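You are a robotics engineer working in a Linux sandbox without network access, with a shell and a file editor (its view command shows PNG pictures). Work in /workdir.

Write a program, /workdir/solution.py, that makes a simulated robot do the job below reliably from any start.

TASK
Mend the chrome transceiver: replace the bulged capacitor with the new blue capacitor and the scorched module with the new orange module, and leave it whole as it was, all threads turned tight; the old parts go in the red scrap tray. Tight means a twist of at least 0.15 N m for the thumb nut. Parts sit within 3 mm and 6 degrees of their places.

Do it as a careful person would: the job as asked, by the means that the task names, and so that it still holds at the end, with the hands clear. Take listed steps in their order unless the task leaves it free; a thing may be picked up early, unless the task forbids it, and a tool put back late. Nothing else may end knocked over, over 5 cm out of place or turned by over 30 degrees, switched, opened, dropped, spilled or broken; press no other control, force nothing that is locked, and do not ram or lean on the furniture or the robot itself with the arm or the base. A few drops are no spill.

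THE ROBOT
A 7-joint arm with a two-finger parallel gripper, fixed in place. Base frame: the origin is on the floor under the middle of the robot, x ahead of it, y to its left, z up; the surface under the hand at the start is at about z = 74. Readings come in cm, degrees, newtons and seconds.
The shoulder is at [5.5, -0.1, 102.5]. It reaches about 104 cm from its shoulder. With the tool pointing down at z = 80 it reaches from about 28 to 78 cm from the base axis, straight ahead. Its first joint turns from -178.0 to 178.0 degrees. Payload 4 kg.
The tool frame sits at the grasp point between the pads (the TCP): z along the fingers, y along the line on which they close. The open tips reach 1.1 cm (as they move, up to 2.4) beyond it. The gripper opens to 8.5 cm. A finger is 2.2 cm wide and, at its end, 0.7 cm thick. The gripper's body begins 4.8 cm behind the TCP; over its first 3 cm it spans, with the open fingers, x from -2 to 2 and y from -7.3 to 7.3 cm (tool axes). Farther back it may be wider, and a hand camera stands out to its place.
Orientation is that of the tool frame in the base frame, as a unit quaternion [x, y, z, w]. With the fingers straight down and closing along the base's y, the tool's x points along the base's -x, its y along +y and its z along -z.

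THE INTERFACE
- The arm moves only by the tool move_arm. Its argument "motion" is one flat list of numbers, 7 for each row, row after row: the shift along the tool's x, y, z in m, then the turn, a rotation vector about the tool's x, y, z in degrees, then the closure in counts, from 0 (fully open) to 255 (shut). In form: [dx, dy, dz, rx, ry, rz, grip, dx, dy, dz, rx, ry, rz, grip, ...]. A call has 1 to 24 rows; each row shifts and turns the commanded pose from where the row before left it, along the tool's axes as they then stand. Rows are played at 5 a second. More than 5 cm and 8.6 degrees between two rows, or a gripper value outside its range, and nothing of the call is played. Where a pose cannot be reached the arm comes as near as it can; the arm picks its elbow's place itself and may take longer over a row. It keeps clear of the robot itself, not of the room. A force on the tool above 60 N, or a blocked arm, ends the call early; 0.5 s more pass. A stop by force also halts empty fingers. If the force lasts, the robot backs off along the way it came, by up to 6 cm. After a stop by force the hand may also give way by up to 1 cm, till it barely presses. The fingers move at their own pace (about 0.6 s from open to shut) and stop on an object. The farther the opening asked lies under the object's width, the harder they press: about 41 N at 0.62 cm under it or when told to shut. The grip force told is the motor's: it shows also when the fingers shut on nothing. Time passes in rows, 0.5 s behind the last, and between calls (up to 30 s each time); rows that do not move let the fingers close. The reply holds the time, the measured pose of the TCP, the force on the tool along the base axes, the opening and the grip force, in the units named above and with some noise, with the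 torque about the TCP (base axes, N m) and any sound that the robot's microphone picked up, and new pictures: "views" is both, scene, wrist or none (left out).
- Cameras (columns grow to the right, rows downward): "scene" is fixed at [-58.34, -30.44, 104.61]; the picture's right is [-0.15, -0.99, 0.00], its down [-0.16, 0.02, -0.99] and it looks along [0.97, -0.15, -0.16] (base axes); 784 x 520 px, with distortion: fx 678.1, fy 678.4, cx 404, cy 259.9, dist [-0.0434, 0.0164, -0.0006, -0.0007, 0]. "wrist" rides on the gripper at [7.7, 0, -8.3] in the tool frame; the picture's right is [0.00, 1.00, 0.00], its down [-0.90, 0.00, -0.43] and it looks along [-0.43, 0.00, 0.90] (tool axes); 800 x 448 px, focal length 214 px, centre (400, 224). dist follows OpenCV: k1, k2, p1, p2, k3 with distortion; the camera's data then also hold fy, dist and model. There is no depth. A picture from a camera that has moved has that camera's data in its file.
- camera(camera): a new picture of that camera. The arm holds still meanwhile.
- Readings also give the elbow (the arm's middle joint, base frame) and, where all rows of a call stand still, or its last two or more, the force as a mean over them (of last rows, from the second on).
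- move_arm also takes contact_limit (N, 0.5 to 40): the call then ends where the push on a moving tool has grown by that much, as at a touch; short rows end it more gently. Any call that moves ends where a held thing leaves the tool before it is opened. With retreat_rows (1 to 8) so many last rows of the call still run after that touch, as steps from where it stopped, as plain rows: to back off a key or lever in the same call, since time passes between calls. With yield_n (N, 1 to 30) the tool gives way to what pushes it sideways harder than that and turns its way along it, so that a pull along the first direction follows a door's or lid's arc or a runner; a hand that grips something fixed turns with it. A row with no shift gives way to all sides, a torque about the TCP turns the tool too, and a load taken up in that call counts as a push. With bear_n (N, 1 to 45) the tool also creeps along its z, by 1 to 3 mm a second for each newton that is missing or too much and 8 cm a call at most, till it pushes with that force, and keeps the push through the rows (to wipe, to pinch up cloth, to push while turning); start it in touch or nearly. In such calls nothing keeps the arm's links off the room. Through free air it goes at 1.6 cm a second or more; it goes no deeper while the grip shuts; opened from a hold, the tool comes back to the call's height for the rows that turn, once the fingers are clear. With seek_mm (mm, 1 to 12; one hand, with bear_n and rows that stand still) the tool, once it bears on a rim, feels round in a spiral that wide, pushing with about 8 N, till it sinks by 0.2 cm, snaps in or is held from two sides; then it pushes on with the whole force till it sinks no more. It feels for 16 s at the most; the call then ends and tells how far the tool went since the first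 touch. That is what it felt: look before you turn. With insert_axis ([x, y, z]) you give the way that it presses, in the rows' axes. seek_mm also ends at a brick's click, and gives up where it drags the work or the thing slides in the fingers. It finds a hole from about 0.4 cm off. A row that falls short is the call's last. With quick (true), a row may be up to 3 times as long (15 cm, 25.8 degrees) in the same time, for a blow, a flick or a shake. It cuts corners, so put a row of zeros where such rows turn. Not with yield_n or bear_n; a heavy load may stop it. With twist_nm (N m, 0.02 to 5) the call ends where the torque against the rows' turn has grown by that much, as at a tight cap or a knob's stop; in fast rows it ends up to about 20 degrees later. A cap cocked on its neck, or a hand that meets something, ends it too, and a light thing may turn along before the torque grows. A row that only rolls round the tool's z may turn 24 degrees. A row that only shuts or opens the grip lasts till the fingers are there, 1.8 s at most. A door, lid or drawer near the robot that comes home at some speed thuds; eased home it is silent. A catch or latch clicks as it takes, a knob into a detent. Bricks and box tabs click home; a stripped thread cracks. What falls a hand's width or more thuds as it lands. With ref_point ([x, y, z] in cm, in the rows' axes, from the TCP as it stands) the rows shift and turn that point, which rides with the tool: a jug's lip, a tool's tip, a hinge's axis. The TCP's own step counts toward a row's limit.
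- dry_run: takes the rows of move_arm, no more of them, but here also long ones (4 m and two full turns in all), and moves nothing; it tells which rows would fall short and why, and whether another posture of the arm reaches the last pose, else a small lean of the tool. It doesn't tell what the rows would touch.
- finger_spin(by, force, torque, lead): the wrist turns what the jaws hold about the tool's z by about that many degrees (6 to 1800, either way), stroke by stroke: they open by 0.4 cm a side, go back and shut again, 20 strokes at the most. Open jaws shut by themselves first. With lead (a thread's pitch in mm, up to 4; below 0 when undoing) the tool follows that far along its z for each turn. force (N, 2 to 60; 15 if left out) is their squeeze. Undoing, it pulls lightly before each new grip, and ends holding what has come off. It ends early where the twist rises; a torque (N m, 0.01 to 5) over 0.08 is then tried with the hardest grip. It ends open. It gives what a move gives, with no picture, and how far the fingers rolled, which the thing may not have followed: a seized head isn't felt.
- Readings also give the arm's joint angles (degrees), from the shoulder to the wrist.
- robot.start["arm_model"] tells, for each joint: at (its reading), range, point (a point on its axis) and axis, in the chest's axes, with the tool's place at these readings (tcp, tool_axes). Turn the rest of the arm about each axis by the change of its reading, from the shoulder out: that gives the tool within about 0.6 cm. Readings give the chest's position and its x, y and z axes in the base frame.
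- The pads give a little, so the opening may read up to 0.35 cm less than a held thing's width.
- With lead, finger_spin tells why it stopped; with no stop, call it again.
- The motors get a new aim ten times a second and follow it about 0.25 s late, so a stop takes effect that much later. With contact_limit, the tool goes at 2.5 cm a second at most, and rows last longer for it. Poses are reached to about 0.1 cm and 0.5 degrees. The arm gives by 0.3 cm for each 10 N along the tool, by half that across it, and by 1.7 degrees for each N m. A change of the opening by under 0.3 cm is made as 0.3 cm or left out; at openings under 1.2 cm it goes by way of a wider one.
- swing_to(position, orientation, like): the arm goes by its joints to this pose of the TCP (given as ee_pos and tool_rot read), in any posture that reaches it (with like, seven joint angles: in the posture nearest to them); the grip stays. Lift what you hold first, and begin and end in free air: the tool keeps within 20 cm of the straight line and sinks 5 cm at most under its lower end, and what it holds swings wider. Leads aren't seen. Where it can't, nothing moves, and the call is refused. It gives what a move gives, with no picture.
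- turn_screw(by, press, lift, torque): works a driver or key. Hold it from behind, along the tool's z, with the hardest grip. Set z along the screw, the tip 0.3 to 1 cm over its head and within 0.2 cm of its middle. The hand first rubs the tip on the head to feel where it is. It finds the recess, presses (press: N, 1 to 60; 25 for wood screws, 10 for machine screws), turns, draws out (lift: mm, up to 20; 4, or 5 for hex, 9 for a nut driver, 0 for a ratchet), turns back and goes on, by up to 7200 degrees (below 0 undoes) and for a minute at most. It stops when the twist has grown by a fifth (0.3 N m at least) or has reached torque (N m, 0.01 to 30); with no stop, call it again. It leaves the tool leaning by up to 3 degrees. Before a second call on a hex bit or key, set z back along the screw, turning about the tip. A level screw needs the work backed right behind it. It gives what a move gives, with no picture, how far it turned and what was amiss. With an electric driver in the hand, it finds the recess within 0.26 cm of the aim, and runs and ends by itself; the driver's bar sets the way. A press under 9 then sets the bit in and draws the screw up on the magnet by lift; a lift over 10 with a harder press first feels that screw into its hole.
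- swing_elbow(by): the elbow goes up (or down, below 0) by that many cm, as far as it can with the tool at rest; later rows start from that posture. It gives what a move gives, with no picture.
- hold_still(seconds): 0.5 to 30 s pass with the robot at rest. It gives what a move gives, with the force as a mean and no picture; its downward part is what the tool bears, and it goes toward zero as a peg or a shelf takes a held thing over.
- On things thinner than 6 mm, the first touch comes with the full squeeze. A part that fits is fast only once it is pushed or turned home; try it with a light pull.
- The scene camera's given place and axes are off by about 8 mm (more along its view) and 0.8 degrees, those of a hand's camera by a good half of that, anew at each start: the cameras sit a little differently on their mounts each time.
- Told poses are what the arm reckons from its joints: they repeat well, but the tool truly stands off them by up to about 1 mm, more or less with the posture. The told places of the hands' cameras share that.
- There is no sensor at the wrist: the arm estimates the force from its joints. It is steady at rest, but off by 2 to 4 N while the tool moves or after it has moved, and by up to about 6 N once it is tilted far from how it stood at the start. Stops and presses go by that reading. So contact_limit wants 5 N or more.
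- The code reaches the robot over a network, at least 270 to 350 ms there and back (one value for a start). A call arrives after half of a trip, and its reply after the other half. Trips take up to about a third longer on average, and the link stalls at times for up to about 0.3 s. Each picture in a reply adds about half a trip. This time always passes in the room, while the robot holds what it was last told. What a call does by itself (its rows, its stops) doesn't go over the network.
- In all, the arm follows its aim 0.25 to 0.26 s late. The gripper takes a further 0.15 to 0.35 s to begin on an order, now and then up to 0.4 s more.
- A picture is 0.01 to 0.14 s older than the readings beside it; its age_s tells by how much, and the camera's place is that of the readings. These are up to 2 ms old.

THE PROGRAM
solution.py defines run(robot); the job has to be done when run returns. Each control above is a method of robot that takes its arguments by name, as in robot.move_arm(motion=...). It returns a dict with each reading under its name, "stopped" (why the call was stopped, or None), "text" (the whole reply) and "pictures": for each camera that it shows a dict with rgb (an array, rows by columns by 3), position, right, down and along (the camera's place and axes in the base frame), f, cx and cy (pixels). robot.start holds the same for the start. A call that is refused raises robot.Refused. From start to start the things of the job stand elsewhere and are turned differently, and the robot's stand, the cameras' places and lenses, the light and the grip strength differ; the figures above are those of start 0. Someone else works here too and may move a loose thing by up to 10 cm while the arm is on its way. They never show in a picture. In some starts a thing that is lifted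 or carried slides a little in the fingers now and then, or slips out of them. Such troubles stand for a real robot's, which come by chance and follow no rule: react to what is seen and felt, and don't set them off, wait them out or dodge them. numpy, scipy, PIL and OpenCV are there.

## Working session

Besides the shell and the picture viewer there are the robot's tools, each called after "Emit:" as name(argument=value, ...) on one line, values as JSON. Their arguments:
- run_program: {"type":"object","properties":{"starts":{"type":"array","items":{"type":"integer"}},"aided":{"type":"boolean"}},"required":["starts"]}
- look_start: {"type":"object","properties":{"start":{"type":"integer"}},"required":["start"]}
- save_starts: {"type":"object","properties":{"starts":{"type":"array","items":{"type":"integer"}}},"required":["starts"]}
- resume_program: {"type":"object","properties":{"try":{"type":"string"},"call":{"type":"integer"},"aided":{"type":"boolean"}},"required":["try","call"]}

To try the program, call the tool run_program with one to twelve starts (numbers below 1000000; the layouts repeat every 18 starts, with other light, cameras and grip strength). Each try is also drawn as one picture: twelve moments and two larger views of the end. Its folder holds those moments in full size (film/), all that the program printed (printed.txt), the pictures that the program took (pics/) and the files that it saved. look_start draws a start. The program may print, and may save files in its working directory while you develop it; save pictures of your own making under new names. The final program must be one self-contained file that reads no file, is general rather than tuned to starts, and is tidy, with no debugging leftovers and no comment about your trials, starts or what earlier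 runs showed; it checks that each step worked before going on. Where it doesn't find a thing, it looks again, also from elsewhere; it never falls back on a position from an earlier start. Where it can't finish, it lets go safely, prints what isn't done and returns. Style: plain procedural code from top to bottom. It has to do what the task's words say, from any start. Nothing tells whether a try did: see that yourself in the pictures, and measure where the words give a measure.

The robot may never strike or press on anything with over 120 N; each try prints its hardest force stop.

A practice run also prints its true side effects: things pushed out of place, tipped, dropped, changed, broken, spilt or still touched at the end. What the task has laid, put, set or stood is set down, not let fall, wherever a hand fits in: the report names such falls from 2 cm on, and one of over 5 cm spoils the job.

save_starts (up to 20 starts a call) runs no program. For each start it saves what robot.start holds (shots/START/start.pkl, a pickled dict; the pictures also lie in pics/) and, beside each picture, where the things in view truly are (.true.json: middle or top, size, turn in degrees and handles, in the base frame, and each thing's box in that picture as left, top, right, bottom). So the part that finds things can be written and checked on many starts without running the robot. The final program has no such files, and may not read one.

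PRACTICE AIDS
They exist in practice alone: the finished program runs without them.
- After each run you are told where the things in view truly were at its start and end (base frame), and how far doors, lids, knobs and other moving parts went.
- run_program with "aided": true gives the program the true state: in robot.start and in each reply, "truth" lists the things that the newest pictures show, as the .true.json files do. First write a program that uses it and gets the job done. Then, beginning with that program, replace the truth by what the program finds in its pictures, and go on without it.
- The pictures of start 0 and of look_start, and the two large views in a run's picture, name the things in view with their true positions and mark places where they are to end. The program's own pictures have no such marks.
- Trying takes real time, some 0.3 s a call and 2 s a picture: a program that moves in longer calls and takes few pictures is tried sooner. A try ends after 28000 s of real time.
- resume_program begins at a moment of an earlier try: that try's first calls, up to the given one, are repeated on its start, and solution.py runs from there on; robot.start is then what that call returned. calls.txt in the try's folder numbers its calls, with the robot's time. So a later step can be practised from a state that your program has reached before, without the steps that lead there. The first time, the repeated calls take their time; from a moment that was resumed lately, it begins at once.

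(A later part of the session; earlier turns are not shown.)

```bash
cd /workdir && cat src/d_plan.py
```

```text
# ---------------------------------------------------------------- room for the hand and the parts

def hand_points(opening):
    """Points on the outside of the hand, in the tool frame."""
    half = opening / 2
    tip = np.interp(opening, [3, 4, 6, FULL_OPENING], [2.4, 2.26, 1.9, 1.1])
    slabs = [(-1.1, 1.1, (half, half + 0.7), tip), (-1.9, 1.9, (half + 1, half + 2, half + 3), -2.2),
             (-1.9, 1.9, (half + 4,), -4.5), (-2, 2, (6.9,), -7), (-2, 2, (0, 2, 4.3), -4.8)]
    slabs += [(-1.1, 1.1, (half, half + 0.7, half + 1.35), z) for z in (tip - 0.5, 0.5, -0.6, -1.7)]
    slabs += [(-5.4, 0, (0, 1.6), z) for z in (-8.3, -12)] + [(6, 9.6, (0, 1.4), z) for z in (-8, -11.6)]
    slabs += [(-3.7, 3.7, (0, 3), z) for z in (-10, -14, -19, -24)] + [(0, 8, (0, 4.5), -13.7)]
    return np.array([(x, side * y, z) for back, front, ys, z in slabs
                     for x in np.linspace(back, front, 5) for y in ys for side in (-1, 1)])


def footprint(length, width, z=0.0):
    return np.array([(x * length / 2, y * width / 2, z) for x in np.linspace(-1, 1, 7) for y in np.linspace(-1, 1, 7)])


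def walls_of(frame, length, width, height, wall):
    return ([(frame @ pose(side * (length - wall) / 2), wall, width, height) for side in (-1, 1)]
            + [(frame @ pose(0, side * (width - wall) / 2), length, wall, height) for side in (-1, 1)])


def boxes_of(name, frame):
    """A loose thing as upright boxes: (pose, length, width, height)."""
    if name == "tray":
        return walls_of(frame, *TRAY, 0.6)
    if is_upright(frame):
        return [(frame, *PARTS[name].size)] + ([(frame, *HANDLE)] if name == "cover" else [])
    level = pose(yaw=yaw_of(frame))
    points = carried(inv(level) @ frame, solid_of(name))
    low, high = points.min(axis=0), points.max(axis=0)
    return [(level @ pose(*(low + high)[:2] / 2, low[2]), *(high - low))]


def obstacles(leave_out=None):
    """All that the hand must keep clear of, as boxes."""
    boxes = [(S.chassis @ pose(0, -(CHASSIS[1] + KNOBS) / 2), CHASSIS[0] - 3, KNOBS, 4.5), *S.fixtures]
    boxes += [(S.chassis @ pose(PARTS[name].seat[0]), 1.4, 1.4, 7.4) for name in NUTS]
    if "cover" in S.seated:
        boxes.append((S.chassis, *CHASSIS))
    else:
        boxes += walls_of(S.chassis, *OPEN_CHASSIS, 0.4) + [(S.chassis, *OPEN_CHASSIS[:2], BOARD)]
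        boxes += [(at_height(seat_of("speaker"), BENCH) @ pose(side * 4.1), 1.0, 1.0, 5.0) for side in (-1, 1)]
        boxes += [(seat_of("can"), 4.9, 4.1, 0.5), (seat_of("new capacitor"), 2.2, 2.2, 0.5)]
        boxes += [(S.chassis @ pose(x, y), 1.0, 1.0, BOARD + 1.2) for x, y in SMALL_COMPONENTS]
    for name, frame in places().items():
        if name != leave_out:
            boxes += boxes_of(name, frame)
    return boxes


def clearance(points, boxes):
    """The least distance from the points to the boxes, each taken as standing on the bench."""
    least = np.inf
    for frame, length, width, height in boxes:
        local = carried(inv(frame), points)
        out = np.column_stack([abs(local[:, 0]) - length / 2, abs(local[:, 1]) - width / 2, local[:, 2] - height])
        least = min(least, (norm(np.maximum(out, 0), axis=1) + np.minimum(out.max(axis=1), 0)).min())
    return least


def hand_room(goal, opening, boxes):
    """How much room the hand has at goal; below zero it would touch something or can't get there."""
    if posture(goal) is None or posture(at_height(goal, CRUISE)) is None:
        return -9.0
    points = carried(goal, hand_points(opening))
    behind = (BEHIND + BEHIND_SLOPE * (points[:, 2] - BENCH) - points[:, 1]).min()
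    return min(clearance(points, boxes), behind, 5 * (points[:, 2].min() - BENCH))


def upright_grasps(name, frame):
    """Grasps of a standing part. That of no cost is the one for putting it in."""
    part = PARTS[name]
    turns = range(0, 360, 15 if is_round(name) else 90 if name.endswith(("module", "can")) else 180)
    offsets = [(0, 0)] if is_round(name) else product((0, 0.8, -0.8), (0, 0.5))
    for (aside, higher), turn, tilt in product(offsets, turns, (0, -12, 12, -24, 24, -36, 36)):
        crosswise = not is_round(name) and turn % 180 == 90
        goal = frame @ pose(yaw=turn) @ hand_pose(aside, 0, part.hold - 1.4 + higher, 0, tilt) @ pose(z=-1.4)
        cost = abs(tilt) / 150 + (abs(aside) + higher) / 8 + 0.01 * crosswise
        yield Grasp(goal, part.size[0] if crosswise else part.pinch, cost and cost + 0.4, pose())


def tip_pose(x, lift, yaw, tilt):
    """The tool with the middle of its fingertips at x, and their lower corners at the height lift."""
    return hand_pose(x, 0, lift + 1.1 * np.sin(np.radians(abs(tilt))), yaw, tilt) @ pose(z=-FINGERTIP)


def plain_grasps(name, frame):
    """Grasps by which a part is moved just as it lies; one that is askew to it may turn it a little."""
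    box, length, width, height = boxes_of(name, frame)[0]
    way = pose() if is_upright(frame) else resting(name, frame)
    shifts, lifts = np.linspace(-1, 1, 5) * (2 if length > 6 else 1), np.arange(max(height - 2.4, 0.25), height - 0.7, 0.3)
    for turn, tilt, shift, lift in product(range(0, 360, 15), (0, -15, 15, -30, 30), shifts, lifts):
        along, across = (width, length) if 45 < turn % 180 < 135 else (length, width)
        askew = np.radians(abs((turn + 45) % 90 - 45)) * (is_lying(frame) or not is_round(name))
        span = across * np.cos(askew) + min(along, across + 1) * np.sin(askew)
        rolls_out = is_round(name) and is_lying(frame) and not 45 < turn % 180 < 135 and lift > width / 2 - 0.3
        if across < 6 and askew < 0.6 and not rolls_out:
            cost = PLAIN + askew + abs(tilt) / 150 + abs(shift) / along + abs(height - 2.1 - lift) / 3 + 0.2 * (across > along)
            yield Grasp(box @ pose(yaw=turn) @ tip_pose(shift, lift, 0, tilt), span, cost, way)


def righting_grasps(name, frame):
    """Slanting grasps that leave room to set a tipped part down a quarter turn nearer to upright."""
    box, length, width, height = boxes_of(name, frame)[0]
    for turn in range(0, 360, 30 if is_round(name) and not is_lying(frame) else 90):
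        side = box @ pose(yaw=turn)
        if is_lying(frame) and side[:3, 0] @ frame[:3, 2] > -0.5:
            continue
        along, across = (width, length) if turn % 180 == 90 else (length, width)
        after = pose() if is_lying(frame) else resting(name, pose(tilt=90) @ inv(side) @ frame)
        for (yaw, tilt), lift in product(((180, -28), (180, -35), (180, -42), (0, 45)), (0.25, 0.5)):
            x = min(along / 2, 1.2) - 0.35 - 1.1 * np.cos(np.radians(tilt))
            cost = 0.2 + abs(abs(tilt) - 38) / 100 + lift / 2 + tilt / 900
            yield Grasp(side @ tip_pose(x, lift + max(height - 3, 0), yaw, tilt), across, cost, after)


def toppling_grasps(name, frame):
    """Grasps by which a tipped flat part is set down leaning so far that it sinks onto its foot."""
    if is_lying(frame):
        leaning = resting(name, pose(roll=45 * np.sign(frame[2, 1])))
        yield from (grasp._replace(cost=grasp.cost - 0.7, way=leaning) for grasp in plain_grasps(name, frame) if grasp.cost < 1.2)
        return
    box, _, width, _ = boxes_of(name, frame)[0]
    for turn, tilt in product((0, 180), (50, 56, 62)):
        side = box @ pose(yaw=turn)
        leaning = pose(-3) @ resting(name, pose(tilt=112) @ inv(side) @ frame)
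        yield Grasp(side @ tip_pose(-1.2, 0.25, 0, tilt), width, 0.3 + abs(tilt - 56) / 100, leaning)


def useful_grasps(name, frame):
    """The grasps that bring a part nearer to where it belongs."""
    if is_upright(frame):
        return upright_grasps(name, frame)
    if name.startswith("old"):
        return plain_grasps(name, frame)
    return toppling_grasps(name, frame) if name == "speaker" else righting_grasps(name, frame)


def best_grasp(name, frame, grasps, play_rooms):
    """The grasp with the most room and its opening, or None twice where none has room.

    It lies across the last one if it can, which sets a part straight, and differs from those that failed.
    """
    boxes, best = obstacles(name), (-np.inf, None, None)
    for grasp, play_room in product(sorted(grasps, key=lambda grasp: grasp.cost), play_rooms):
        opening = min(grasp.width + play_room, FULL_OPENING)
        merit = 0.1 * play_room - grasp.cost - 0.15 * abs(grasp.goal[:3, 1] @ S.pinched_along.get(name, np.zeros(3)))
        merit -= 0.4 * sum(abs(goal[:3, 1] @ grasp.goal[:3, 1]) > 0.9 and goal[:3, 2] @ grasp.goal[:3, 2] > 0.98 for goal in S.missed)
        room = hand_room(grasp.goal, opening, boxes) if merit + 0.8 > best[0] else -9.0
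        closing = (hand_room(grasp.goal, width, boxes) for width in np.arange(grasp.width - 1, opening, 0.3))
        if room > -0.1 and all(left > -0.1 for left in closing):
            merit += min(room, 0.8) - abs(posture(grasp.goal)[6]) / 2000
            turns_it = 0 < grasp.cost < PLAIN and not is_upright(frame)
            if merit > best[0] and not (turns_it and free_spot(name, inv(grasp.goal) @ frame, opening + 0.5, grasp.way) is None):
                best = merit, grasp, opening
    return best[1:]


def best_stroke(name, frame):
    """How the shut fingertips can draw a part from a tight place: their poses at the start and the end, or None."""
    box, length, width, height = boxes_of(name, frame)[0]
    boxes, core, best = obstacles(name), carried(box, footprint(length - 1.2, width - 1.2, 1.0)), (-np.inf, None)
    walls = [wall for wall in boxes if wall[0][2, 3] + wall[3] > box[2, 3] + 1.0 and clearance(core, [wall]) < 6]
    for heading, reach in product(range(0, 360, 15), (3.5, 2.5, 1.5)):
        way, steps = pose(yaw=heading)[:3, 0], np.arange(0, reach + 0.1, 0.5)
        rooms = np.array([[clearance(core + step * way, [wall]) for wall in walls] + [2.5] for step in steps])
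        if (rooms < np.minimum(rooms[0], 0.7) - 0.1).any():
            continue
        for yaw, ahead, aside in product(range(0, 180, 30), (0, 0.4, 0.8), (0, 0.5, -0.5)):
            tried = sum(norm((box[:3, 3] + reach * way - goal[:3, 3])[:2]) < 1 for goal in S.missed)
            merit = rooms[-1].min() - (ahead + abs(aside)) / 3 - tried
            spots = [box[:3, 3] + carried(pose(yaw=heading), np.array([ahead + step, aside, 0])) for step in steps]
            poses = [hand_pose(x, y, z + height + FINGERTIP, yaw) for x, y, z in spots]
            if merit > best[0] and all(hand_room(goal, 0, boxes) > 0.2 for goal in poses):
                best = merit, (poses[0], poses[-1])
    return best[1]


def room_map(boxes):
    """For each cell of the bench map, how far it is from the nearest box or anything else but bare bench."""
    free = S.bare.astype(np.uint8)
    for frame, length, width, _ in boxes + [(S.place["tray"], *TRAY), (S.chassis, *CHASSIS)]:
        fill_hull(free, (carried(frame, rectangle(length, width, 0))[:, :2] - MAP_CORNER) / MAP_CELL)
    return cv2.distanceTransform(np.pad(free, 1), cv2.DIST_L2, 5)[1:-1, 1:-1] * MAP_CELL


def free_spot(name, grasp, opening, way):
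    """Where a part that sits in the hand as grasp tells can rest in that way, with room to take it again."""
    length, width, _ = PARTS[name].size
    kept = [box for other, frame in S.kept_for.items() if other != name for box in boxes_of(other, frame)]
    for margin, spare, take_again in ((1.0, kept, True), (0.4, kept, True), (0.4, [], True), (0.4, [], False)):
        boxes = obstacles(name) + spare
        rooms = room_map(boxes)
        rows, columns = np.nonzero(rooms[::2, ::2] > width / 2 + margin - 0.5)
        spots = MAP_CORNER + 2 * MAP_CELL * np.column_stack([columns, rows])
        options = []
        for yaw in range(0, 360, 90 if name in ("cover", "speaker", "can") else 30):
            cells = (spots[:, None] + carried(pose(yaw=yaw), footprint(length, width))[:, :2] - MAP_CORNER) / MAP_CELL
            cells = np.clip(cells.round().astype(int), 0, np.array(rooms.shape[::-1]) - 1)
            room = rooms[cells[..., 1], cells[..., 0]].min(axis=1)
            turn = norm(turn_between(S.aim, pose(yaw=yaw) @ way @ inv(grasp)))
            merit = np.minimum(room, 3.0) - 0.05 * norm(spots - S.chassis[:2, 3], axis=1) - turn / 150
            options += [(merit[index], *spots[index], yaw) for index in np.nonzero(room > margin)[0]]
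        for _, x, y, yaw in sorted(options, reverse=True):
            frame = pose(x, y, BENCH, yaw) @ way
            if x < LOOKOUT[0][0] + 4 or hand_room(frame @ inv(grasp), opening, boxes) < margin:
                continue
            if not take_again or any(cost <= (0 if is_upright(way) else 0.5) and hand_room(goal, pinch + 1.2, boxes) > margin
                                     for goal, pinch, cost, _ in useful_grasps(name, frame)):
                return frame
    return None


def tray_spot(name):
    """Where in the tray to stand the held part, clear of the rim and of what is there."""
    boxes, best = obstacles(), (-np.inf, None)
    body = np.vstack([footprint(*PARTS[name].size[:2]), footprint(*PARTS[name].size)])
    for tilt, x, y, yaw in product((0, 12, -12, 24, -24), np.arange(-3.5, 3.6), (-1.5, 0, 1.5), range(0, 360, 30)):
        frame = S.place["tray"] @ pose(x, y, TRAY_FLOOR + abs(tilt) / 45, yaw, tilt) @ S.way
        goal = frame @ inv(S.grasp)
        ease = 0.05 * abs(x) - abs(tilt) / 40 - norm(turn_between(S.aim, goal)) / 600
        if ease + 1.2 > best[0]:
            room = min(clearance(carried(frame, body), boxes), hand_room(goal, S.held_width + 0.8, boxes), 1.2)
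            if room > 0.2:
                best = best_of([best, (ease + room, frame)])
    if best[1] is None:
        raise Mishap("the tray is out of reach")
    return best[1]


def in_tray(name):
    return over_tray(middle_of(name, S.place[name])[:2])
```

```bash
cd /workdir && cat src/e_job.py src/y_dev.py src/z_tail.py
```

```text
# ---------------------------------------------------------------- taking and putting parts

def approach(goal, opening, feel_from=3.5, short_by=0.25):
    """Bring the open fingers down round a part."""
    open_to(opening)
    travel(at_height(goal, CRUISE))
    move(at_height(goal, min(goal[2, 3] + feel_from, CRUISE)))
    if lower(goal, 0.0, step=0.4) > short_by:
        raise Mishap("the fingers came down on something")


def grip(name, frame, width):
    """Shut the fingers on the part that rests at frame. Its width is a number, or the least and the most."""
    found = shut()
    if not np.min(width) - 0.35 < found < np.max(width) + 0.35:
        open_to(found + 1.0)
        raise Mishap(f"the fingers did not get the {name}")
    if is_round(name) and is_upright(frame):
        frame = pose(*frame[:3, 3], yaw_of(tool()) + 180)
    S.held, S.held_width, S.grasp, S.way = name, found, inv(tool()) @ frame, pose()
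    S.place.pop(name, None)
    S.seated.discard(name)


def let_go(play_room=1.0):
    """Open the fingers and go up; a finger that lies under the part is drawn out first."""
    S.pinched_along[S.held] = S.aim[:3, 1]
    open_to(S.held_width + play_room)
    if abs(S.aim[2, 1]) > 0.5:
        move(S.aim @ pose(z=-3), step=0.4)
    rise()


def seat_grasp(name):
    return seat_of(name) @ hand_pose(0, 0, PARTS[name].hold, 0)


def take_out(name):
    """Lift a part from its seat in the transceiver."""
    if name in NUTS:
        return unscrew(name)
    find_chassis()
    part = PARTS[name]
    approach(seat_grasp(name), part.pinch + 1.0)
    grip(name, seat_of(name), part.pinch)
    move(raised(S.aim, part.lead_in + 0.6), step=0.3)
    rise()


def feel_top(top):
    """Feel with the shut fingertips for the top of what is under the hand. Gives how far over top it lies."""
    goal = at_height(S.aim, top + FINGERTIP)
    shut()
    move(raised(goal, 1.8))
    height = lower(raised(goal, -0.6), 0.6 + 0.2) - 0.6
    rise()
    return height


def check_can():
    """The can looks the same from above either way up, so feel whether it is open on top."""
    frame = S.place["can"]
    travel(hand_pose(*frame[:2, 3], CRUISE, yaw_of(frame) % 180))
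    if feel_top(frame[2, 3] + PARTS["can"].size[2]) < -0.4:
        S.place["can"] = turned_over("can", frame, pose(roll=180))


def draw_out(start, end):
    """Press the shut fingertips on a part, and draw it along under them."""
    shut()
    travel(at_height(start, CRUISE))
    move(raised(start, 5))
    lower(raised(start, -0.8), 1.6)
    rest(bear_n=5)
    move(at_height(end, S.aim[2, 3]), step=0.3, bear_n=5)
    S.aim = tool()
    rise()


def seize(name, frame, grasps, rough=False):
    """Pick up a loose part by the best of the grasps, which it gives. With rough, its pose is not well known."""
    grasp, opening = best_grasp(name, frame, grasps, (3.0, 2.0, 1.2, 0.6) if rough else (1.2, 0.6))
    tight = grasp is None or grasp.cost > AWKWARD or hand_room(grasp.goal, opening, obstacles(name)) < 0.25
    if rough and tight and name != "cover" and len(S.missed) % 3 < 2:
        stroke = best_stroke(name, frame)
        if stroke is not None:
            S.missed.append(stroke[1])
            draw_out(*stroke)
            raise Mishap(f"the {name} had to be drawn into the open")
    if grasp is None:
        raise Mishap(f"the hand has no room to take the {name}")
    if grasp.cost > 0:
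        S.missed.append(grasp.goal)
    if rough or grasp.cost >= PLAIN:
        approach(grasp.goal, opening, feel_from=8, short_by=1.2)
        grip(name, raised(frame, tool()[2, 3] - grasp.goal[2, 3]), (THINNEST, opening))
        start = S.aim
        if not move(raised(start, 3), step=0.2, contact_limit=7):
            move(start, step=0.2, contact_limit=7)
            S.place[name] = frame
            let_go()
            raise Mishap(f"the {name} is caught")
    else:
        approach(grasp.goal, opening)
        grip(name, frame, grasp.width)
    S.way, S.missed = grasp.way, []
    rise()
    return grasp


def take_up(name):
    """Pick a part from the bench. Tells whether it now sits in the hand as it must for putting it in."""
    find_chassis()
    locate(name)
    if name == "can" and name in S.tumbled and is_upright(S.place[name]):
        check_can()
    frame = S.place[name]
    return seize(name, frame, [*useful_grasps(name, frame), *plain_grasps(name, frame)]).cost == 0


def recover(name):
    """Find a part that has fallen, and take it in hand unless it can be measured where it lies."""
    frame = find_fallen_cover() if name == "cover" else find_change(name)
    if frame is None:
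        return locate(name)
    spot = middle_of(name, frame)[:2]
    on_bench = clearance(np.array([[*spot, BENCH]]), [(S.chassis, *CHASSIS)]) > 0
    if name != "cover" and (on_bench or len(S.missed) % 4 == 3):
        measured = measure(name, spot, 4.5) if on_bench else None
        measured = find(name) if measured is None else measured
        if measured is not None:
            return remember(name, measured)
    seize(name, frame, (upright_grasps if name == "cover" else plain_grasps)(name, frame), rough=True)


def set_down(name, frame, slack=1.2):
    """Stand the held part at frame, feeling for what is under it."""
    goal = frame @ inv(S.grasp)
    travel(at_height(goal, CRUISE))
    move(raised(goal, 3.5))
    if lower(raised(goal, -0.8), 0.8 + slack) > 0.8 + slack:
        S.fixtures.append(boxes_of(name, frame)[0])
        raise Mishap(f"something is in the way of the {name}")
    S.place[name] = frame
    let_go()


def park(name):
    """Set the held part down on a free piece of the bench."""
    frame = free_spot(name, S.grasp, S.held_width + 1.0, S.way)
    if frame is None:
        raise Stuck(f"there is no free place for the {name}")
    set_down(name, frame)
    S.kept_for.pop(name, None)


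def over_seat(name):
    """The tool pose that puts the held part into its seat, the way round that suits the arm."""
    for turn in (0, 180):
        goal = seat_of(name) @ pose(yaw=turn) @ inv(S.grasp)
        if posture(at_height(goal, CRUISE), FULL_STRETCH) is not None:
            return goal
    raise Mishap(f"the seat of the {name} is out of reach")


def touch_seat(name, goal):
    """Bring the held part down towards goal till it touches. Gives the height that is left."""
    move(raised(goal, PARTS[name].lead_in + 1.0))
    left = lower(raised(goal, -0.6), 0.6 + PARTS[name].rests) - 0.6
    if left < -0.4:
        raise Mishap(f"the seat of the {name} is not where it was")
    return left


def insert(name):
    """Lower the held part into its seat, feeling round for it where the part stops short."""
    goal, rests = over_seat(name), PARTS[name].rests
    travel(at_height(goal, CRUISE))
    for shift in AIMS:
        if touch_seat(name, goal @ pose(*shift)) < rests:
            return
        feel_in(9)
        if tool()[2, 3] - goal[2, 3] < rests + SLIDE:
            return
        move(raised(S.aim, 1.0), step=0.3)
    raise Mishap(f"the {name} does not go in")


def snap_in(name):
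    """Push the held part into its socket till it is heard to snap home."""
    goal, S.snapped = over_seat(name), False
    travel(at_height(goal, CRUISE))
    for shift in AIMS[:2]:
        touch_seat(name, goal @ pose(*shift))
        for _ in range(3):
            if S.snapped or not feel_in(22):
                break
        if S.snapped:
            return
        move(raised(S.aim, 1.0), step=0.3)
    raise Mishap(f"the {name} does not snap in")


def sits_home(name):
    """Feel whether the part under the hand is all the way down in its seat."""
    return abs(feel_top(seat_of(name)[2, 3] + (HANDLE if name == "cover" else PARTS[name].size)[2])) < 0.3


def spin(by, torque, lead):
    S.held = None
    text = note(S.robot.finger_spin(by=by, torque=torque, lead=lead, force=20))["text"]
    S.aim = tool()
    S.grip = int(round(254 * (1 - S.reply["width"] / FULL_OPENING)))
    return text


def unscrew(name):
    """Turn a nut off its stud and lift it."""
    part = PARTS[name]
    for rounds in range(6):
        find_chassis()
        approach(raised(seat_grasp(name), min(0.2 * rounds, 0.4)), part.pinch + 1.3)
        if "come off" in spin(-900, 1.0, -PITCH):
            grip(name, at_height(seat_of(name), S.aim[2, 3] - part.hold), part.pinch)
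            rise()
            return
    raise Mishap(f"the {name} does not come off")


def screw_down(name):
    """Turn the nut that is between the fingers down till the twist has risen. Tells whether it did."""
    for rounds in range(5):
        if rounds:
            find_chassis()
            approach(raised(seat_grasp(name), max(0.4 - 0.2 * rounds, 0)), PARTS[name].pinch + 1.3)
        tight = "rose to the torque" in spin(900, TIGHT, PITCH)
        rise()
        if tight:
            return True
    return False


# ---------------------------------------------------------------- the job

def persist(step, *arguments):
    """Do a step, and begin it afresh after a mishap."""
    for _ in range(10):
        try:
            rise()
            if S.fallen:
                recover(S.fallen)
                S.fallen = None
            return step(*arguments)
        except (Mishap, S.robot.Refused) as mishap:
            print(f"{mishap}: trying again")
    raise Stuck("a step failed again and again")


def keep_room():
    """Set room aside on the bench for the large parts."""
    for name in ("cover", "speaker", "can"):
        frame = free_spot(name, inv(seat_grasp(name)) @ seat_of(name), PARTS[name].pinch + 1.0, pose())
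        if frame is not None:
            S.kept_for[name] = frame


def stand_up(name):
    """See that a part stands upright on the bench."""
    for _ in range(6):
        if S.held != name:
            locate(name)
            if is_upright(S.place[name]):
                return
            take_up(name)
        park(name)
    raise Mishap(f"the {name} does not stand")


def lay_aside(name):
    """Move a part from the transceiver to the bench."""
    if name in S.seated:
        take_out(name)
    if S.held == name:
        park(name)
    locate(name)


def discard(name):
    """Move an old part from its socket into the scrap tray."""
    locate("tray")
    fell, S.tumbled = name in S.tumbled, S.tumbled - {name}
    if name in S.seated:
        take_out(name)
    elif S.held != name and (fell or not in_tray(name)):
        take_up(name)
    if S.held == name:
        set_down(name, tray_spot(name))
    locate("tray")
    if not in_tray(name):
        locate(name)
    if not in_tray(name):
        raise Mishap(f"the {name} is not in the tray")
    S.done.add(name)


def fetch(name):
    """Get a part into the hand with a fresh, straight grip, by way of a free place where it is hard to take."""
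    if name in S.seated:
        take_out(name)
    for _ in range(8):
        if S.held == name:
            park(name)
        if take_up(name):
            return
    raise Mishap(f"the {name} cannot be taken straight")


def install(name):
    """Fit a part from the bench into the transceiver, and check that it is home."""
    fetch(name)
    if name in LATCHED:
        snap_in(name)
    else:
        insert(name)
    S.seated.add(name)
    if name not in NUTS:
        let_go(0.8)
    elif not screw_down(name):
        raise Mishap(f"the {name} does not get tight")
    if name not in LATCHED and not sits_home(name):
        raise Mishap(f"the {name} is not home")
    S.done.add(name)


def mend():
    persist(find_transceiver)
    persist(survey)
    keep_room()
    persist(stand_up, "new capacitor")
    for name in (*NUTS, "cover", "speaker", "can"):
        persist(lay_aside, name)
    for kind in ("capacitor", "module"):
        persist(discard, "old " + kind)
        persist(install, "new " + kind)
    for name in ("can", "speaker", "cover", *NUTS):
        persist(install, name)


def withdraw():
    """Set down what is still in the hand, and move the hand clear."""
    if S.held:
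        try:
            park(S.held)
        except (Mishap, Stuck):
            if S.held:
                lower(at_height(S.aim, BENCH + FINGERTIP), np.inf)
                let_go()
    rise(CRUISE + 4)


def run(robot):
    S.robot, S.reply = robot, robot.start
    S.world, S.mount, S.gains = np.eye(4), np.eye(4), np.ones(3, np.float32)
    S.shoulder = np.array(robot.start["chest position"]) + robot.start["arm_model"]["point"][1]
    S.aim, S.grip, S.held, S.fallen, S.snapped = tool(), 0, None, None, False
    S.place, S.kept_for, S.pinched_along, S.fixtures, S.missed, S.tumbled, S.done = {}, {}, {}, [], [], set(), set()
    S.seated = {name for name in PARTS if not name.startswith("new")}
    try:
        mend()
    except Exception as trouble:
        print("Giving up:", trouble)
    try:
        withdraw()
    except (Mishap, robot.Refused) as mishap:
        print("The hand may not be clear:", mishap)
    for name in PARTS:
        if name not in S.done:
            print(f"Not done: the {name} is not", "in the scrap tray" if name.startswith("old") else "fitted and checked")
# ---- dev: truth logging and stand-ins
import pickle, time
def lean_of(frame): return np.degrees(np.arccos(np.clip(abs(frame[2, 2]), 0, 1)))
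def tip_of(frame): return np.degrees(np.arccos(np.clip(frame[2, 2], -1, 1)))
TN={'right nut':'thumb nut','left nut':'thumb nut','cover':'chrome cover','speaker':'loudspeaker','can':'screening can','old capacitor':'bulged capacitor','new capacitor':'blue capacitor','old module':'scorched module','new module':'orange module','tray':'red scrap tray','chassis':'transceiver chassis'}
LOG=open('log.txt','w',buffering=1)
def log(*a): LOG.write(' '.join(map(str,a))+'\n')
def show(F): return '%.2f %.2f %.2f yaw %.1f'%(*F[:3,3],yaw_of(F))
TRUTH=[None]; SHOTS=[]; TAG=['']
def truth_of(name,near):
    c=[(norm(carried(inv(S.world),np.array(t['centre']))-near),t) for t in TRUTH[0] or [] if t['name']==TN[name] and 'centre' in t]
    if not c: return None,None
    t=min(c,key=lambda a:a[0])[1]
    return carried(inv(S.world),np.array(t['centre'])),t
def versus(name,F):
    m=carried(F,np.array([0,-0.71,3.7])) if name=='chassis' else carried(F,np.array([0,0,2.2])) if name=='cover' else middle_of(name,F)
    c,t=truth_of(name,m)
    if c is None: return 'no truth'
    return 'err %.2f %.2f %.2f dyaw %.1f tilt %s/%.0f'%(*(m-c),(yaw_of(S.world@F)-t['yaw']+45)%90-45,t['tilt'],tip_of(F))
_snap=snap
def snap():
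    v=_snap(); TRUTH[0]=S.reply.get('truth')
    import inspect
    tag='/'.join([f.function for f in inspect.stack()[1:6] if f.function not in('g','look','find','persist','<genexpr>','<listcomp>')][:3])
    SHOTS.append(dict(tag=tag,name=TAG[0],tool=tool(),world=S.world,truth=TRUTH[0],width=S.reply['width'],time=S.reply['time_s'],call=S.robot.n,pic={k:v for k,v in S.reply['pictures']['wrist'].items() if k!='rgb'},
        state={k:(dict(x) if isinstance(x,dict) else set(x) if isinstance(x,set) else x) for k,x in vars(S).items() if k not in('robot','reply','bare','earlier')}))
    pickle.dump(SHOTS,open('shots.pkl','wb'))
    if hasattr(S,'bare'): np.save('bare.npy',S.bare)
    return v
_sight,_search,_fit=sight,search,fit_outline
def search(view,name,*a,**k):
    r=_search(view,name,*a,**k); log('      search',name,'%.2f'%r[0],show(r[1]),'t%.0f'%tip_of(r[1])); return r
def fit_outline(views,name,*a,**k):
    r=_fit(views,name,*a,**k); log('      fit',name,'%.2f'%r[1],show(r[0]),'t%.0f'%tip_of(r[0])); return r
_locate,_fc=locate,find_chassis
def locate(name):
    TAG[0]=name; _locate(name)
def find_chassis():
    old=S.chassis; v=_fc(); log('   chassis',show(S.chassis),'moved %.2f'%gap_between(old,S.chassis),versus('chassis',S.chassis)); return v
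def hand_log(name,when):
    TAG[0]=name; snap(); F=tool()@S.grasp
    m=carried(F,np.array([0,0,2.2])) if name=='cover' else middle_of(name,F); c,t=truth_of(name,m)
    if c is None: log('   inhand',when,name,'not seen'); return np.zeros(3)
    d=tool()[:3,:3].T@(c-m); log('   inhand',when,name,np.round(d,2),'tilt %s/%.0f'%(t['tilt'],tip_of(F)),'dyaw %.1f'%((yaw_of(S.world@F)-t['yaw']+45)%90-45),'w',S.reply['width']); return d
_travel=travel
def travel(goal):
    if S.held and S.lifted!=id(S.grasp) and TRUTH[0]: rise(); hand_log(S.held,'lifted'); S.lifted=id(S.grasp)
    import inspect
    f=inspect.stack()[1].function
    if FAULTS and S.held and f in('set_down','insert','snap_in'): drop(goal,f)
    _travel(goal)
    if S.held and TRUTH[0] and inspect.stack()[1].function in('insert','snap_in'): hand_log(S.held,'hover')
S.lifted=None
_lower=lower
def lower(goal,*a,**k):
    import inspect
    r=_lower(goal,*a,**k); f=inspect.stack()[1].function
    if f in('feel_top','touch_seat'): log('   '+f,TAG[0],'%.2f'%(r-0.6))
    if f=='set_down': log('   '+f,TAG[0],'%.2f'%(r-0.8))
    return r
_feel=feel_in
def feel_in(force):
    z=tool()[2,3]; t=S.reply['time_s']; r=_feel(force)
    log('   feel_in',S.held,r,'snap' if S.snapped and S.held in LATCHED else '','sank %.2f left %.2f %.0fs'%(z-tool()[2,3],(tool()@S.grasp)[2,3]-seat_of(S.held)[2,3],S.reply['time_s']-t))
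    if TRUTH[0]: hand_log(S.held,'felt')
    return r
_fit_tr,_ffc,_cot=find_change,find_fallen_cover,colour_on_top
def find_change(name):
    TAG[0]=name; F=_fit_tr(name); log('   locate-in',name,*(['none'] if F is None else [show(F),versus(name,F)])); return F
_rem=remember
def remember(name,F):
    old=S.place.get(name); _rem(name,F); F=S.place[name]
    log('   locate',name,show(F),'moved %.1f'%(-1 if old is None else norm(middle_of(name,F)-middle_of(name,old))),versus(name,F))
def find_fallen_cover():
    F=_ffc(); log('   locate-in cover',show(F),versus('cover',F)); return F
def colour_on_top(view,name,F):
    r=_cot(view,name,F); log('      colour',name,'%.2f'%r,'t%.0f'%tip_of(F)); return r
FAULTS=0.0
DROPPED=set(); RNG=[]
def drop(goal,f):
    name=S.held
    if not RNG: RNG.append(np.random.default_rng(int(abs(sum(S.robot.start['ee_pos']))*100+S.robot.start['pictures']['wrist']['rgb'].sum())))
    g=RNG[0]; key=(name,f=='set_down')
    if key in DROPPED: return
    DROPPED.add(key)
    if g.random()>FAULTS: return
    fall(name,goal,f,g)
def fall(name,goal,f,g):
    rise(); share=g.uniform(0,1); way=goal[:3,3]-S.aim[:3,3]; way[2]=0
    low=f=='test' and g.random()<0.3
    if low: share=0 if name.startswith('old') else 1
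    mid=pose(*(way*share))@S.aim
    if low and share: mid=goal
    if name not in('cover','speaker','can') and not low: mid=mid@pose(tilt=g.uniform(-15,15))
    if posture(mid) is None: return
    _travel(mid); step=mid[:3,:3].T@way/norm(way)*g.uniform(0,1.2)*g.integers(2)/100
    if low:
        step=step*0; move(at_height(S.aim,min(CRUISE,seat_grasp(name)[2,3]+PARTS[name].lead_in+g.uniform(0.7,4)))); mid=S.aim
    log('!! DROP',name,f,'share %.2f'%share,show(mid))
    S.robot.move_arm(motion=[float(x) for _ in range(4) for x in [*step,0,0,0,max(0,int(254*(1-(S.held_width+2)/FULL_OPENING)))]])
    play([[0]*6]*5)

SCENARIO=['new capacitor','old module','new module','can','old capacitor','speaker','cover']
def scenario():
    persist(find_transceiver); persist(survey); keep_room(); persist(stand_up,"new capacitor")
    g=np.random.default_rng(int(S.robot.start['pictures']['wrist']['rgb'].sum()))
    for name in (*NUTS,"cover","speaker","can"):
        test=name=='left nut' or (name=='cover' and g.random()<0.6)
        if test:
            persist(take_out,name); goal=at_height(free_spot(name,S.grasp,S.held_width+1,S.way)@inv(S.grasp),CRUISE); goal[:3,:3]=S.aim[:3,:3]
            try: fall(name,goal,'x',g)
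            except Mishap: pass
        try: persist(lay_aside,name)
        except Stuck: log('!! RESULT',name,'FAILED'); raise
        if test: log('!! RESULT',name,'ok')
    for name in SCENARIO:
        try:
            if name.startswith('old'):
                persist(take_out,name); goal=at_height(S.place['tray']@pose(yaw=0)@inv(S.grasp),CRUISE); goal[:3,:3]=S.aim[:3,:3]
            else:
                persist(fetch,name); goal=at_height(over_seat(name),CRUISE)
            try: fall(name,goal,'test',g)
            except Mishap: pass
            if name.startswith('old'): persist(discard,name)
            else: persist(fetch,name); hand_log(name,'again'); persist(park,name)
            log('!! RESULT',name,'ok')
        except Stuck as e:
            log('!! RESULT',name,'FAILED',e); print('FAILED',name); S.fallen=None
            if not name.startswith(('old','new')): return
            if S.held: withdraw()
            S.missed=[]; S.gone=getattr(S,'gone',[])+[name]
if SCENARIO:
    mend=scenario
    import builtins
    def print(*a,**k):
        if a[0] in('sim','FAILED') or 'Error' in str(a[0]): builtins.print(*a,**k)

# ---- dev logging
import traceback
class Spy:
    def __init__(s,r): s.r=r; s.n=0; s.start=r.start; s.Refused=r.Refused
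    def __getattr__(s,k):
        f=getattr(s.r,k)
        def g(**kw):
            try: r=f(**kw)
            except s.Refused as e: log('!! REFUSED',k,str(e)[:200],np.round(kw.get('like',[])),S.reply['joint angles']); raise
            s.n+=1
            ex=[l[:160] for l in r['text'].split('\n') if not l.startswith(('chest','elbow','joint','tool_rot','time','ee_pos','contact_f','wrist_t','width','grasp','mean','stopped in row','stops so','truth','picture'))]
            if 'ee_pos' in r:
                T=pose(*r['ee_pos']); T[:3,:3]=Rotation.from_quat(r['tool_rot']).as_matrix(); T=inv(S.world)@T
                o={a:b for a,b in kw.items() if a not in('motion','position','orientation','like')}
                log('%4d %6.1f %-5s %6.2f %6.2f %6.2f y%4.0f l%3.0f w%.2f F%s'%(s.n,r['time_s'],k[:5],*T[:3,3],np.degrees(np.arctan2(T[1,0],T[0,0])),lean_of(T),r['width'],np.round(S.world[:3,:3].T@r['contact_force']).astype(int)),'q3=%d'%r['joint angles'][2],o or '','STOP' if r['stopped'] else '',*ex)
            return r
        return g
def _wrap(n):
    f=globals()[n]
    def g(*a,**k):
        if a and isinstance(a[0],str): TAG[0]=a[0]
        log('>>',n,*[x for x in a if isinstance(x,str)]); t=time.process_time()
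        try: return f(*a,**k)
        except (Mishap,Stuck) as e: log('!!',n,e); raise
        except Exception: log(traceback.format_exc()); raise
        finally:
            if time.process_time()-t>3 and n in('free_spot','best_grasp'): log('   cpu',n,round(time.process_time()-t,1))
    g.__name__=n; globals()[n]=g
for _n in 'take_out take_up park discard insert snap_in unscrew screw_down stand_up free_spot install lay_aside find_transceiver survey recover seize'.split(): _wrap(_n)
_run=run
def run(robot):
    t=time.time()
    try: _run(Spy(robot))
    except Exception: log(traceback.format_exc()); print(traceback.format_exc()[-600:])
    print('sim',S.reply['time_s'],'real',round(time.time()-t),'cpu',round(time.process_time()))
```

```bash
cd /workdir && cat t20b.py exp.py b0.py rp.py ev.py sc.py seg.sh sub.py
```

```text
from rp import *
vt.OUT=OUT
pat=sys.argv[1]
for run in sys.argv[2:]:
    L=shots(run); seen=set()
    for s in L:
        name=s['state']['fallen']
        if not s['tag'].startswith('find_change') or not re.search(pat,name): continue
        S.world=s['world']; c,t=tr(s,name,s['state']['place'][name][:3,3])
        key=(name,*np.round(c))
        if key in seen or not c[2]>70: continue
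        seen.add(key); at(run,s['call'],'find_change'); t0=time.process_time()
        F=find_change(name)
        if F is None: print(run,s['call'],name,c,'NONE'); continue
        e=middle_of(name,F)-c
        dy=(yaw_of(S.world@F)-t['yaw']+45)%90-45
        print(run[-7:],s['call'],name[:7],np.round(c,1),'err',np.round(e,1),'dy %.0f'%dy,'t',t['tilt'],round(tip_of(F)),'<<<' if norm(e[:2])>0.6 or abs(e[2])>0.8 else '',*OUT,sep=' ')
# exp.py run call body.py : dev build + restored state + body
import sys,pickle,subprocess,numpy as np,base64,zlib
from rp import *
r,call,body=sys.argv[1],int(sys.argv[2]),sys.argv[3]
L=shots(r); s=[s for s in L if s['call']==call][0]
st=dict(s['state']); st['bare']=np.load(f'runs/{r}/bare.npy')
E=[x for x in L if x['call']<call and x['tag'].startswith('find_chassis')]
if E and st['fallen']:
    v=load(E[-1]); v.rgb=cv2.imencode('.jpg',v.rgb.astype(np.uint8),[cv2.IMWRITE_JPEG_QUALITY,97])[1]; st['earlier']=(v,places())
subprocess.run(['./build.sh'])
open('solution.py','a').write(f'''

import base64,zlib
STATE=pickle.loads(zlib.decompress(base64.b64decode({base64.b64encode(zlib.compress(pickle.dumps(st)))!r})))
if 'earlier' in STATE: STATE['earlier'][0].rgb=cv2.imdecode(STATE['earlier'][0].rgb,1).astype(np.float32)
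{open(body).read()}
def _run(robot):
    for k,x in STATE.items(): setattr(S,k,x)
    S.robot,S.reply=robot,robot.start; S.lifted=id(getattr(S,'grasp',0)); S.aim=tool()
    body()
''')
def body():
    name=S.fallen
    if name.startswith('old'): persist(discard,name)
    else: persist(fetch,name); hand_log(name,'again'); persist(park,name)
    log('!! RESULT ok')
# replay recorded shots through the current vision code
from vt import *
import vt,re,sys
exec(open('/workdir/src/e_job.py').read())
Q=[]; VIEWS=[]
def nxt(*a,**k):
    s=Q.pop(0); keep=S.place; v=mkview(s); VIEWS.append(v); return v
vt.look=nxt; vt.snap=nxt; vt.travel=lambda g:None
OUT=[]
_settle=settle
def settle2(views,name,kind,frame):
    r=_settle(views,name,kind,frame); OUT.append('%s/t%.0f %.2f'%(kind[:10],tip_of(frame),r[1])); return r
vt.settle=settle2
_cot=colour_on_top
def cot(v,n,F):
    r=_cot(v,n,F); OUT.append('col t%.0f %.2f'%(tip_of(F),r)); return r
vt.colour_on_top=cot
def tr(s,name,near):
    c=[(norm(carried(inv(S.world),np.array(t['centre']))-near),t) for t in s['truth'] or [] if t['name']==TN[name] and 'centre' in t]
    if not c: return np.full(3,np.nan),{'tilt':None,'yaw':0}
    t=min(c,key=lambda a:a[0])[1]
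    return carried(inv(S.world),np.array(t['centre'])),t
def at(run,call,tag):
    L=shots(run); i=[k for k,s in enumerate(L) if s['call']>=call and s['tag'].startswith(tag)][0]
    S.bare=np.load(f'runs/{run}/bare.npy')
    a=[s for s in L[:i] if s['tag'].startswith('find_chassis')][-1]; va=load(a); e=va,places()
    load(L[i]); S.earlier=e; Q[:]=L[i:]; VIEWS.clear(); OUT.clear(); return L[i]
def report(s,name,F):
    if F is None: print('   none',OUT); return
    c,t=tr(s,name,middle_of(name,F)); print('   true',c,'err',middle_of(name,F)-c,'tilt',t['tilt'],round(tip_of(F)),'z',F[:3,2],OUT)
def try_grasp(name,F,grasps,rooms=(1.2,.6)):
    S.missed=[]; t0=time.process_time()
    try: g,o=best_grasp(name,F,grasps,rooms); print('   grasp',show(g.goal),'lean %.0f w %.1f o %.1f cost %.2f %.0fs'%(lean_of(g.goal),g.width,o,g.cost,time.process_time()-t0)); return g
    except Mishap as e: print('  ',e)
def meas(run,call,name,radius=12):
    s=at(run,call,'measure'); print(run,s['call'],name)
    near=middle_of(name,S.place[name]) if name in S.place else camera_of(mkview(s))[:3,3]
    c,t=tr(s,name,near)
    F=measure(name,c[:2],radius); report(s,name,F)
    if F is not None: try_grasp(name,F,[*useful_grasps(name,F),*plain_grasps(name,F)])
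    return F
def chg(run,call,name):
    s=at(run,call,'find_change'); print(run,s['call'],name,'change')
    F=find_change(name); report(s,name,F)
    if F is not None: try_grasp(name,F,plain_grasps(name,F),(3,2,1.2,.6))
    return F
def crop(v,p,half=40,scale=3):
    c=pixels_of(v,np.array(p)).astype(int); im=(255*np.clip(v.rgb*S.gains/255,0,1)**0.75).astype(np.uint8)[:,:,::-1]
    im=np.pad(im,((600,600),(600,600),(0,0)))[600+c[1]-half:600+c[1]+half,600+c[0]-half:600+c[0]+half]
    return cv2.resize(im,(128*scale,128*scale),interpolation=cv2.INTER_CUBIC)
def tags(run,a,b): print(run,' '.join('%d:%s'%(s['call'],s['tag'][:7]) for s in shots(run) if a<=s['call']<=b))
import sys,re,numpy as np
for r in sys.argv[1:]:
    print('==',r); t=''
    for l in open(f'runs/{r}/log.txt'):
        m=re.match(r' *(\d+) +([\d.]+) ',l)
        if m: t=m.group(1)
        if 'inhand' in l:
            m=re.search(r'\[(.*)\] tilt (\d+)/(\d+) dyaw (\S+)',l)
            if not m: print(t,l.strip()); continue
            d=np.array(m.group(1).split(),float)
            if np.abs(d).max()>0.22 or abs(int(m.group(2))-int(m.group(3)))>3 or (abs(float(m.group(4)))>2.5 and not('nut' in l or 'capac' in l)): print(t,l.strip())
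        elif l.startswith('!!') and not any(k in l for k in('stand_up',)): print(t,l.strip())
        elif l.startswith(('   locate','   chassis')):
            m=re.search(r'moved (\S+) err (\S+) (\S+) (\S+)',l)
            if not m or float(m.group(1))>0.6 or max(abs(float(x)) for x in m.groups()[1:])>0.22: print(t,l.strip())
        elif 'leant' in l or 'thud' in l: print(l.strip()[:200])
import sys,re
# compact view of drop episodes
for r in sys.argv[1:]:
    print('==',r); on=False; t=''; last=None; rep=0
    for l in open(f'runs/{r}/log.txt'):
        m=re.match(r' *(\d+) +([\d.]+) ',l)
        if m: t=m.group(1); continue
        l=l.rstrip()
        if l.startswith('!! DROP'): on=True; buf=[]
        if not on or l.startswith('      ') or l.startswith('   chassis') or 'inhand' in l or l.startswith('   set_down'): continue
        if l.startswith('>>') and not any(k in l for k in('XX',)): continue
        if l.startswith('!!') and not l.startswith(('!! DROP','!! RESULT')):
            msg=l.split(' ',2)[2]
            if msg==last: continue
            last=msg; l='!! '+msg
        else: last=None
        buf.append(t+' '+l[:125])
        if l.startswith('!! RESULT'):
            on=False
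            if 'FAILED' in l: print('\n'.join(buf[:12]+buf[-1:]))
            else: print(buf[0][:40],'ok',sum('!!' in b for b in buf)-2,'mishaps')
seg () 
{ 
    awk -v a=$2 -v b=$3 '/^ *[0-9]+ +[0-9.]+ /{n=$1} n>=a&&n<=b' runs/$1/log.txt | grep -v "^      " | sed "s/ q3=[-0-9]*//; s/{'views': 'wrist'}/pic/; s/contact_limit/cl/" | cut -c1-${4:-170}
}
def sub(p,*pairs):
    p='/workdir/src/'+p; s=open(p).read()
    for a,b in pairs:
        assert s.count(a)==1,(p,a,s.count(a))
        s=s.replace(a,b)
    open(p,'w').write(s)
def between(p,a,b,new):
    p='/workdir/src/'+p; s=open(p).read(); i=s.index(a); j=s.index(b,i) if b else len(s)
    open(p,'w').write(s[:i]+new+s[j:])
```

```bash
cd /workdir && cat vt.py; python sc.py 040_start127 040_start128 040_start132 | cut -c1-150; grep -n "def grid" -A12 *.py | head -30
```

```text
# offline vision test support
import json,time,pickle
from ds import *
exec(''.join(open('/workdir/src/'+f).read() for f in ['a_head.py','b_arm.py','c_see.py','d_plan.py']))
S.bench=None; S.aim=np.eye(4); S.seated=set(); S.world=np.eye(4)
np.set_printoptions(suppress=True,precision=2,linewidth=200)
TN={'right nut':'thumb nut','left nut':'thumb nut','cover':'chrome cover','speaker':'loudspeaker','can':'screening can','old capacitor':'bulged capacitor','new capacitor':'blue capacitor','old module':'scorched module','new module':'orange module','tray':'red scrap tray','chassis':'transceiver chassis'}
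def mkview(s):
    pic=dict(s['pic']); pic['rgb']=cv2.imread(s['file'])[:,:,::-1]
    T=s['world']@s['tool']; S.reply=dict(ee_pos=T[:3,3],tool_rot=Rotation.from_matrix(T[:3,:3]).as_quat(),width=s['width'],pictures={'wrist':pic})
    return view_of(S.reply)
def truth_of(truth,name,near=None):
    c=[]
    for t in truth or []:
        if t['name']==TN[name] and 'centre' in t:
            F=pose(*t['centre'],t['yaw']+(90 if name=='speaker' else 0))@pose(z=-t['size'][2]/2)
            if name=='chassis': F=F@pose(0,0.71)
            F=inv(S.world)@F
            if near is not None and abs(wrapped(yaw_of(F)-yaw_of(near)))>90: F=F@pose(yaw=180)
            c.append((0 if near is None else norm(F[:3,3]-near[:3,3]),F,t))
    return min(c,key=lambda a:a[0])[1:] if c else (None,None)
def show(F): return '%.2f %.2f %.2f yaw %.2f'%(*F[:3,3],yaw_of(F))
def err(F,G): return '%5.2f %5.2f %5.2f y%5.2f'%(*(F-G)[:3,3],(yaw_of(F)-yaw_of(G)+90)%180-90)
def draw(view,name,frame,half=None,scale=3,pieces=None,tone='own',reach=2,boxes=()):
    t,p=LOOKS['nut' if name in NUTS else name]; p=pieces or p
    pts,nr=outline_of(view,p,frame); px=pixels_of(view,carried(frame,pts))
    m=clear_of(view,boxes); _,ed,_,_=edges_of(view,p,t if tone=='own' else tone,frame,reach,m)
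    c=((px.min(0)+px.max(0))/2).astype(int); h=half or int((px.max(0)-px.min(0)).max()/2+12)
    im=(255*(view.rgb/255)**0.7*(0.75+0.25*m[...,None])).astype(np.uint8)[:,:,::-1]
    im=np.pad(im,((600,600),(600,600),(0,0)))[600+c[1]-h:600+c[1]+h,600+c[0]-h:600+c[0]+h]
    k=scale*64/h; im=cv2.resize(im,(scale*128,scale*128),interpolation=cv2.INTER_CUBIC)
    for q,col in ((px,(0,255,255)),(ed,(0,0,255))):
        for u in q: cv2.circle(im,tuple(np.round((u-c+h+0.5)*k-0.5).astype(int)),1,col,-1)
    return im
def grid(ims,cols,f='v/a.png'):
    ims=list(ims)
    while len(ims)%cols: ims.append(np.zeros_like(ims[0]))
    cv2.imwrite(f,np.vstack([np.hstack(ims[i:i+cols]) for i in range(0,len(ims),cols)]))
def calib(L,verbose=True):
    S.world=L[0]['world']; S.mount=np.eye(4); S.gains=np.ones(3,np.float32)
    V=[mkview(s) for s in L if s['tag'] in('high','calib','survey')]
    balance_colours(V[0]); t0=time.process_time()
    sc,F=search(V[0],'cover',pose(1,1,78.8),8,range(-12,13,3))
    F,q=fit_outline(V,'cover',F,(12,8,4,2,2),calibrate=True)
    if verbose: print(L[0]['run'],'gains',S.gains,'score %.2f q %.2f'%(sc,q),show(F),'mount',S.mount[:3,3],Rotation.from_matrix(S.mount[:3,:3]).as_rotvec(degrees=True),'%.1fs'%(time.process_time()-t0))
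    return V,F
exec(open('/workdir/src/c_find.py').read())
def load(s):
    for k,x in s['state'].items(): setattr(S,k,x)
    S.world=s['world']; return mkview(s)
def tonepic(v,tone,box,scale=3):
    x0,y0,x1,y1=box
    a=(255*np.clip(v.rgb*S.gains/255,0,1)**0.8).astype(np.uint8)[y0:y1,x0:x1,::-1]; t=np.repeat((255*tone_of(v,tone))[y0:y1,x0:x1,None],3,2).astype(np.uint8)
    return [cv2.resize(i,None,fx=scale,fy=scale,interpolation=cv2.INTER_CUBIC) for i in (a,t)]
def lean_of(frame): return np.degrees(np.arccos(np.clip(abs(frame[2, 2]), 0, 1)))
def tip_of(frame): return np.degrees(np.arccos(np.clip(frame[2, 2], -1, 1)))
def wrapped(angle): return (angle + 180) % 360 - 180
== 040_start127
127 !! DROP left nut x share 0.19 -4.60 -3.18 89.00 yaw 119.9
131    locate-in left nut -8.00 0.15 82.70 yaw -3.0 err -2.91 2.48 0.05 dyaw -32.2 tilt 0/180
137 !! the fingers did not get the left nut
140    locate-in left nut -9.41 0.65 80.87 yaw -21.0 err -3.35 2.51 0.04 dyaw 39.8 tilt 0/63
146 !! the fingers did not get the left nut
149    locate-in left nut -8.00 0.15 82.70 yaw -3.0 err -2.98 2.41 0.05 dyaw -32.2 tilt 0/180
155 !! the fingers came down on something
158    locate-in left nut -8.35 1.45 81.55 yaw -66.0 err -2.82 2.56 0.15 dyaw -5.2 tilt 0/90
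186 !! the fingers came down on something
189    locate-in left nut -8.45 -1.35 81.55 yaw 63.0 err -2.86 2.02 0.15 dyaw 33.8 tilt 0/90
195 !! the fingers did not get the left nut
198    locate-in left nut -9.25 0.55 81.55 yaw -21.0 err -3.06 2.36 0.15 dyaw 39.8 tilt 0/90
266 !! RESULT left nut FAILED
== 040_start128
163 !! DROP left nut x share 0.75 16.68 -12.10 89.00 yaw 89.5
167    locate-in left nut -8.79 1.19 80.87 yaw -51.1 err -27.33 16.26 6.24 dyaw -12.1 tilt 0/63
173 !! the fingers did not get the left nut
176    locate-in left nut -7.56 0.11 80.20 yaw -2.1 err -26.79 16.05 6.25 dyaw 36.9 tilt 0/0
182 !! the fingers did not get the left nut
185    locate-in left nut -7.98 0.09 82.70 yaw -0.1 err -27.21 16.03 6.25 dyaw 38.9 tilt 0/180
191 !! the fingers did not get the left nut
194    locate-in left nut -8.73 1.29 81.55 yaw -54.1 err -27.23 16.22 6.35 dyaw -15.1 tilt 0/90
216 !! the fingers did not get the left nut
219    locate-in left nut -7.58 0.09 80.20 yaw -0.1 err -26.81 16.03 6.25 dyaw 38.9 tilt 0/0
225 !! the fingers did not get the left nut
228    locate-in left nut -8.49 1.29 80.87 yaw -66.1 err -27.28 16.21 6.24 dyaw -27.1 tilt 0/63
284 !! RESULT left nut FAILED
== 040_start132
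155 !! DROP left nut x share 0.80 20.67 -12.16 89.00 yaw 99.9
159    locate-in left nut -9.42 0.69 80.87 yaw -23.9 err -15.40 15.46 6.24 dyaw -31.0 tilt 0/63
165 !! the fingers did not get the left nut
168    locate-in left nut -9.35 0.89 81.55 yaw -35.9 err -15.35 15.38 6.35 dyaw -43.0 tilt 0/90
174 !! the fingers did not get the left nut
177    locate-in left nut -9.42 0.89 80.87 yaw -29.9 err -15.46 15.56 6.24 dyaw -37.0 tilt 0/63
183 !! the fingers did not get the left nut
186    locate-in left nut -9.12 1.09 80.87 yaw -38.9 err -15.25 15.61 6.24 dyaw 44.0 tilt 0/63
206 !! the fingers did not get the left nut
209    locate-in left nut -8.77 -1.20 81.55 yaw 67.6 err -15.30 15.18 6.35 dyaw -29.4 tilt 0/90
215 !! the fingers did not get the left nut
218    locate-in left nut -6.65 0.09 81.55 yaw -179.9 err -14.91 15.31 6.35 dyaw -7.0 tilt 0/90
274 !! RESULT left nut FAILED
vt.py:35:def grid(ims,cols,f='v/a.png'):
vt.py-36-    ims=list(ims)
vt.py-37-    while len(ims)%cols: ims.append(np.zeros_like(ims[0]))
vt.py-38-    cv2.imwrite(f,np.vstack([np.hstack(ims[i:i+cols]) for i in range(0,len(ims),cols)]))
vt.py-39-def calib(L,verbose=True):
vt.py-40-    S.world=L[0]['world']; S.mount=np.eye(4); S.gains=np.ones(3,np.float32)
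vt.py-41-    V=[mkview(s) for s in L if s['tag'] in('high','calib','survey')]
vt.py-42-    balance_colours(V[0]); t0=time.process_time()
vt.py-43-    sc,F=search(V[0],'cover',pose(1,1,78.8),8,range(-12,13,3))
vt.py-44-    F,q=fit_outline(V,'cover',F,(12,8,4,2,2),calibrate=True)
vt.py-45-    if verbose: print(L[0]['run'],'gains',S.gains,'score %.2f q %.2f'%(sc,q),show(F),'mount',S.mount[:3,3],Rotation.from_matrix(S.mount[:3,:3]).as_rotvec(degrees=True),'%.1fs'%(time.process_time()-t0))
vt.py-46-    return V,F
vt.py-47-exec(open('/workdir/src/c_find.py').read())
```

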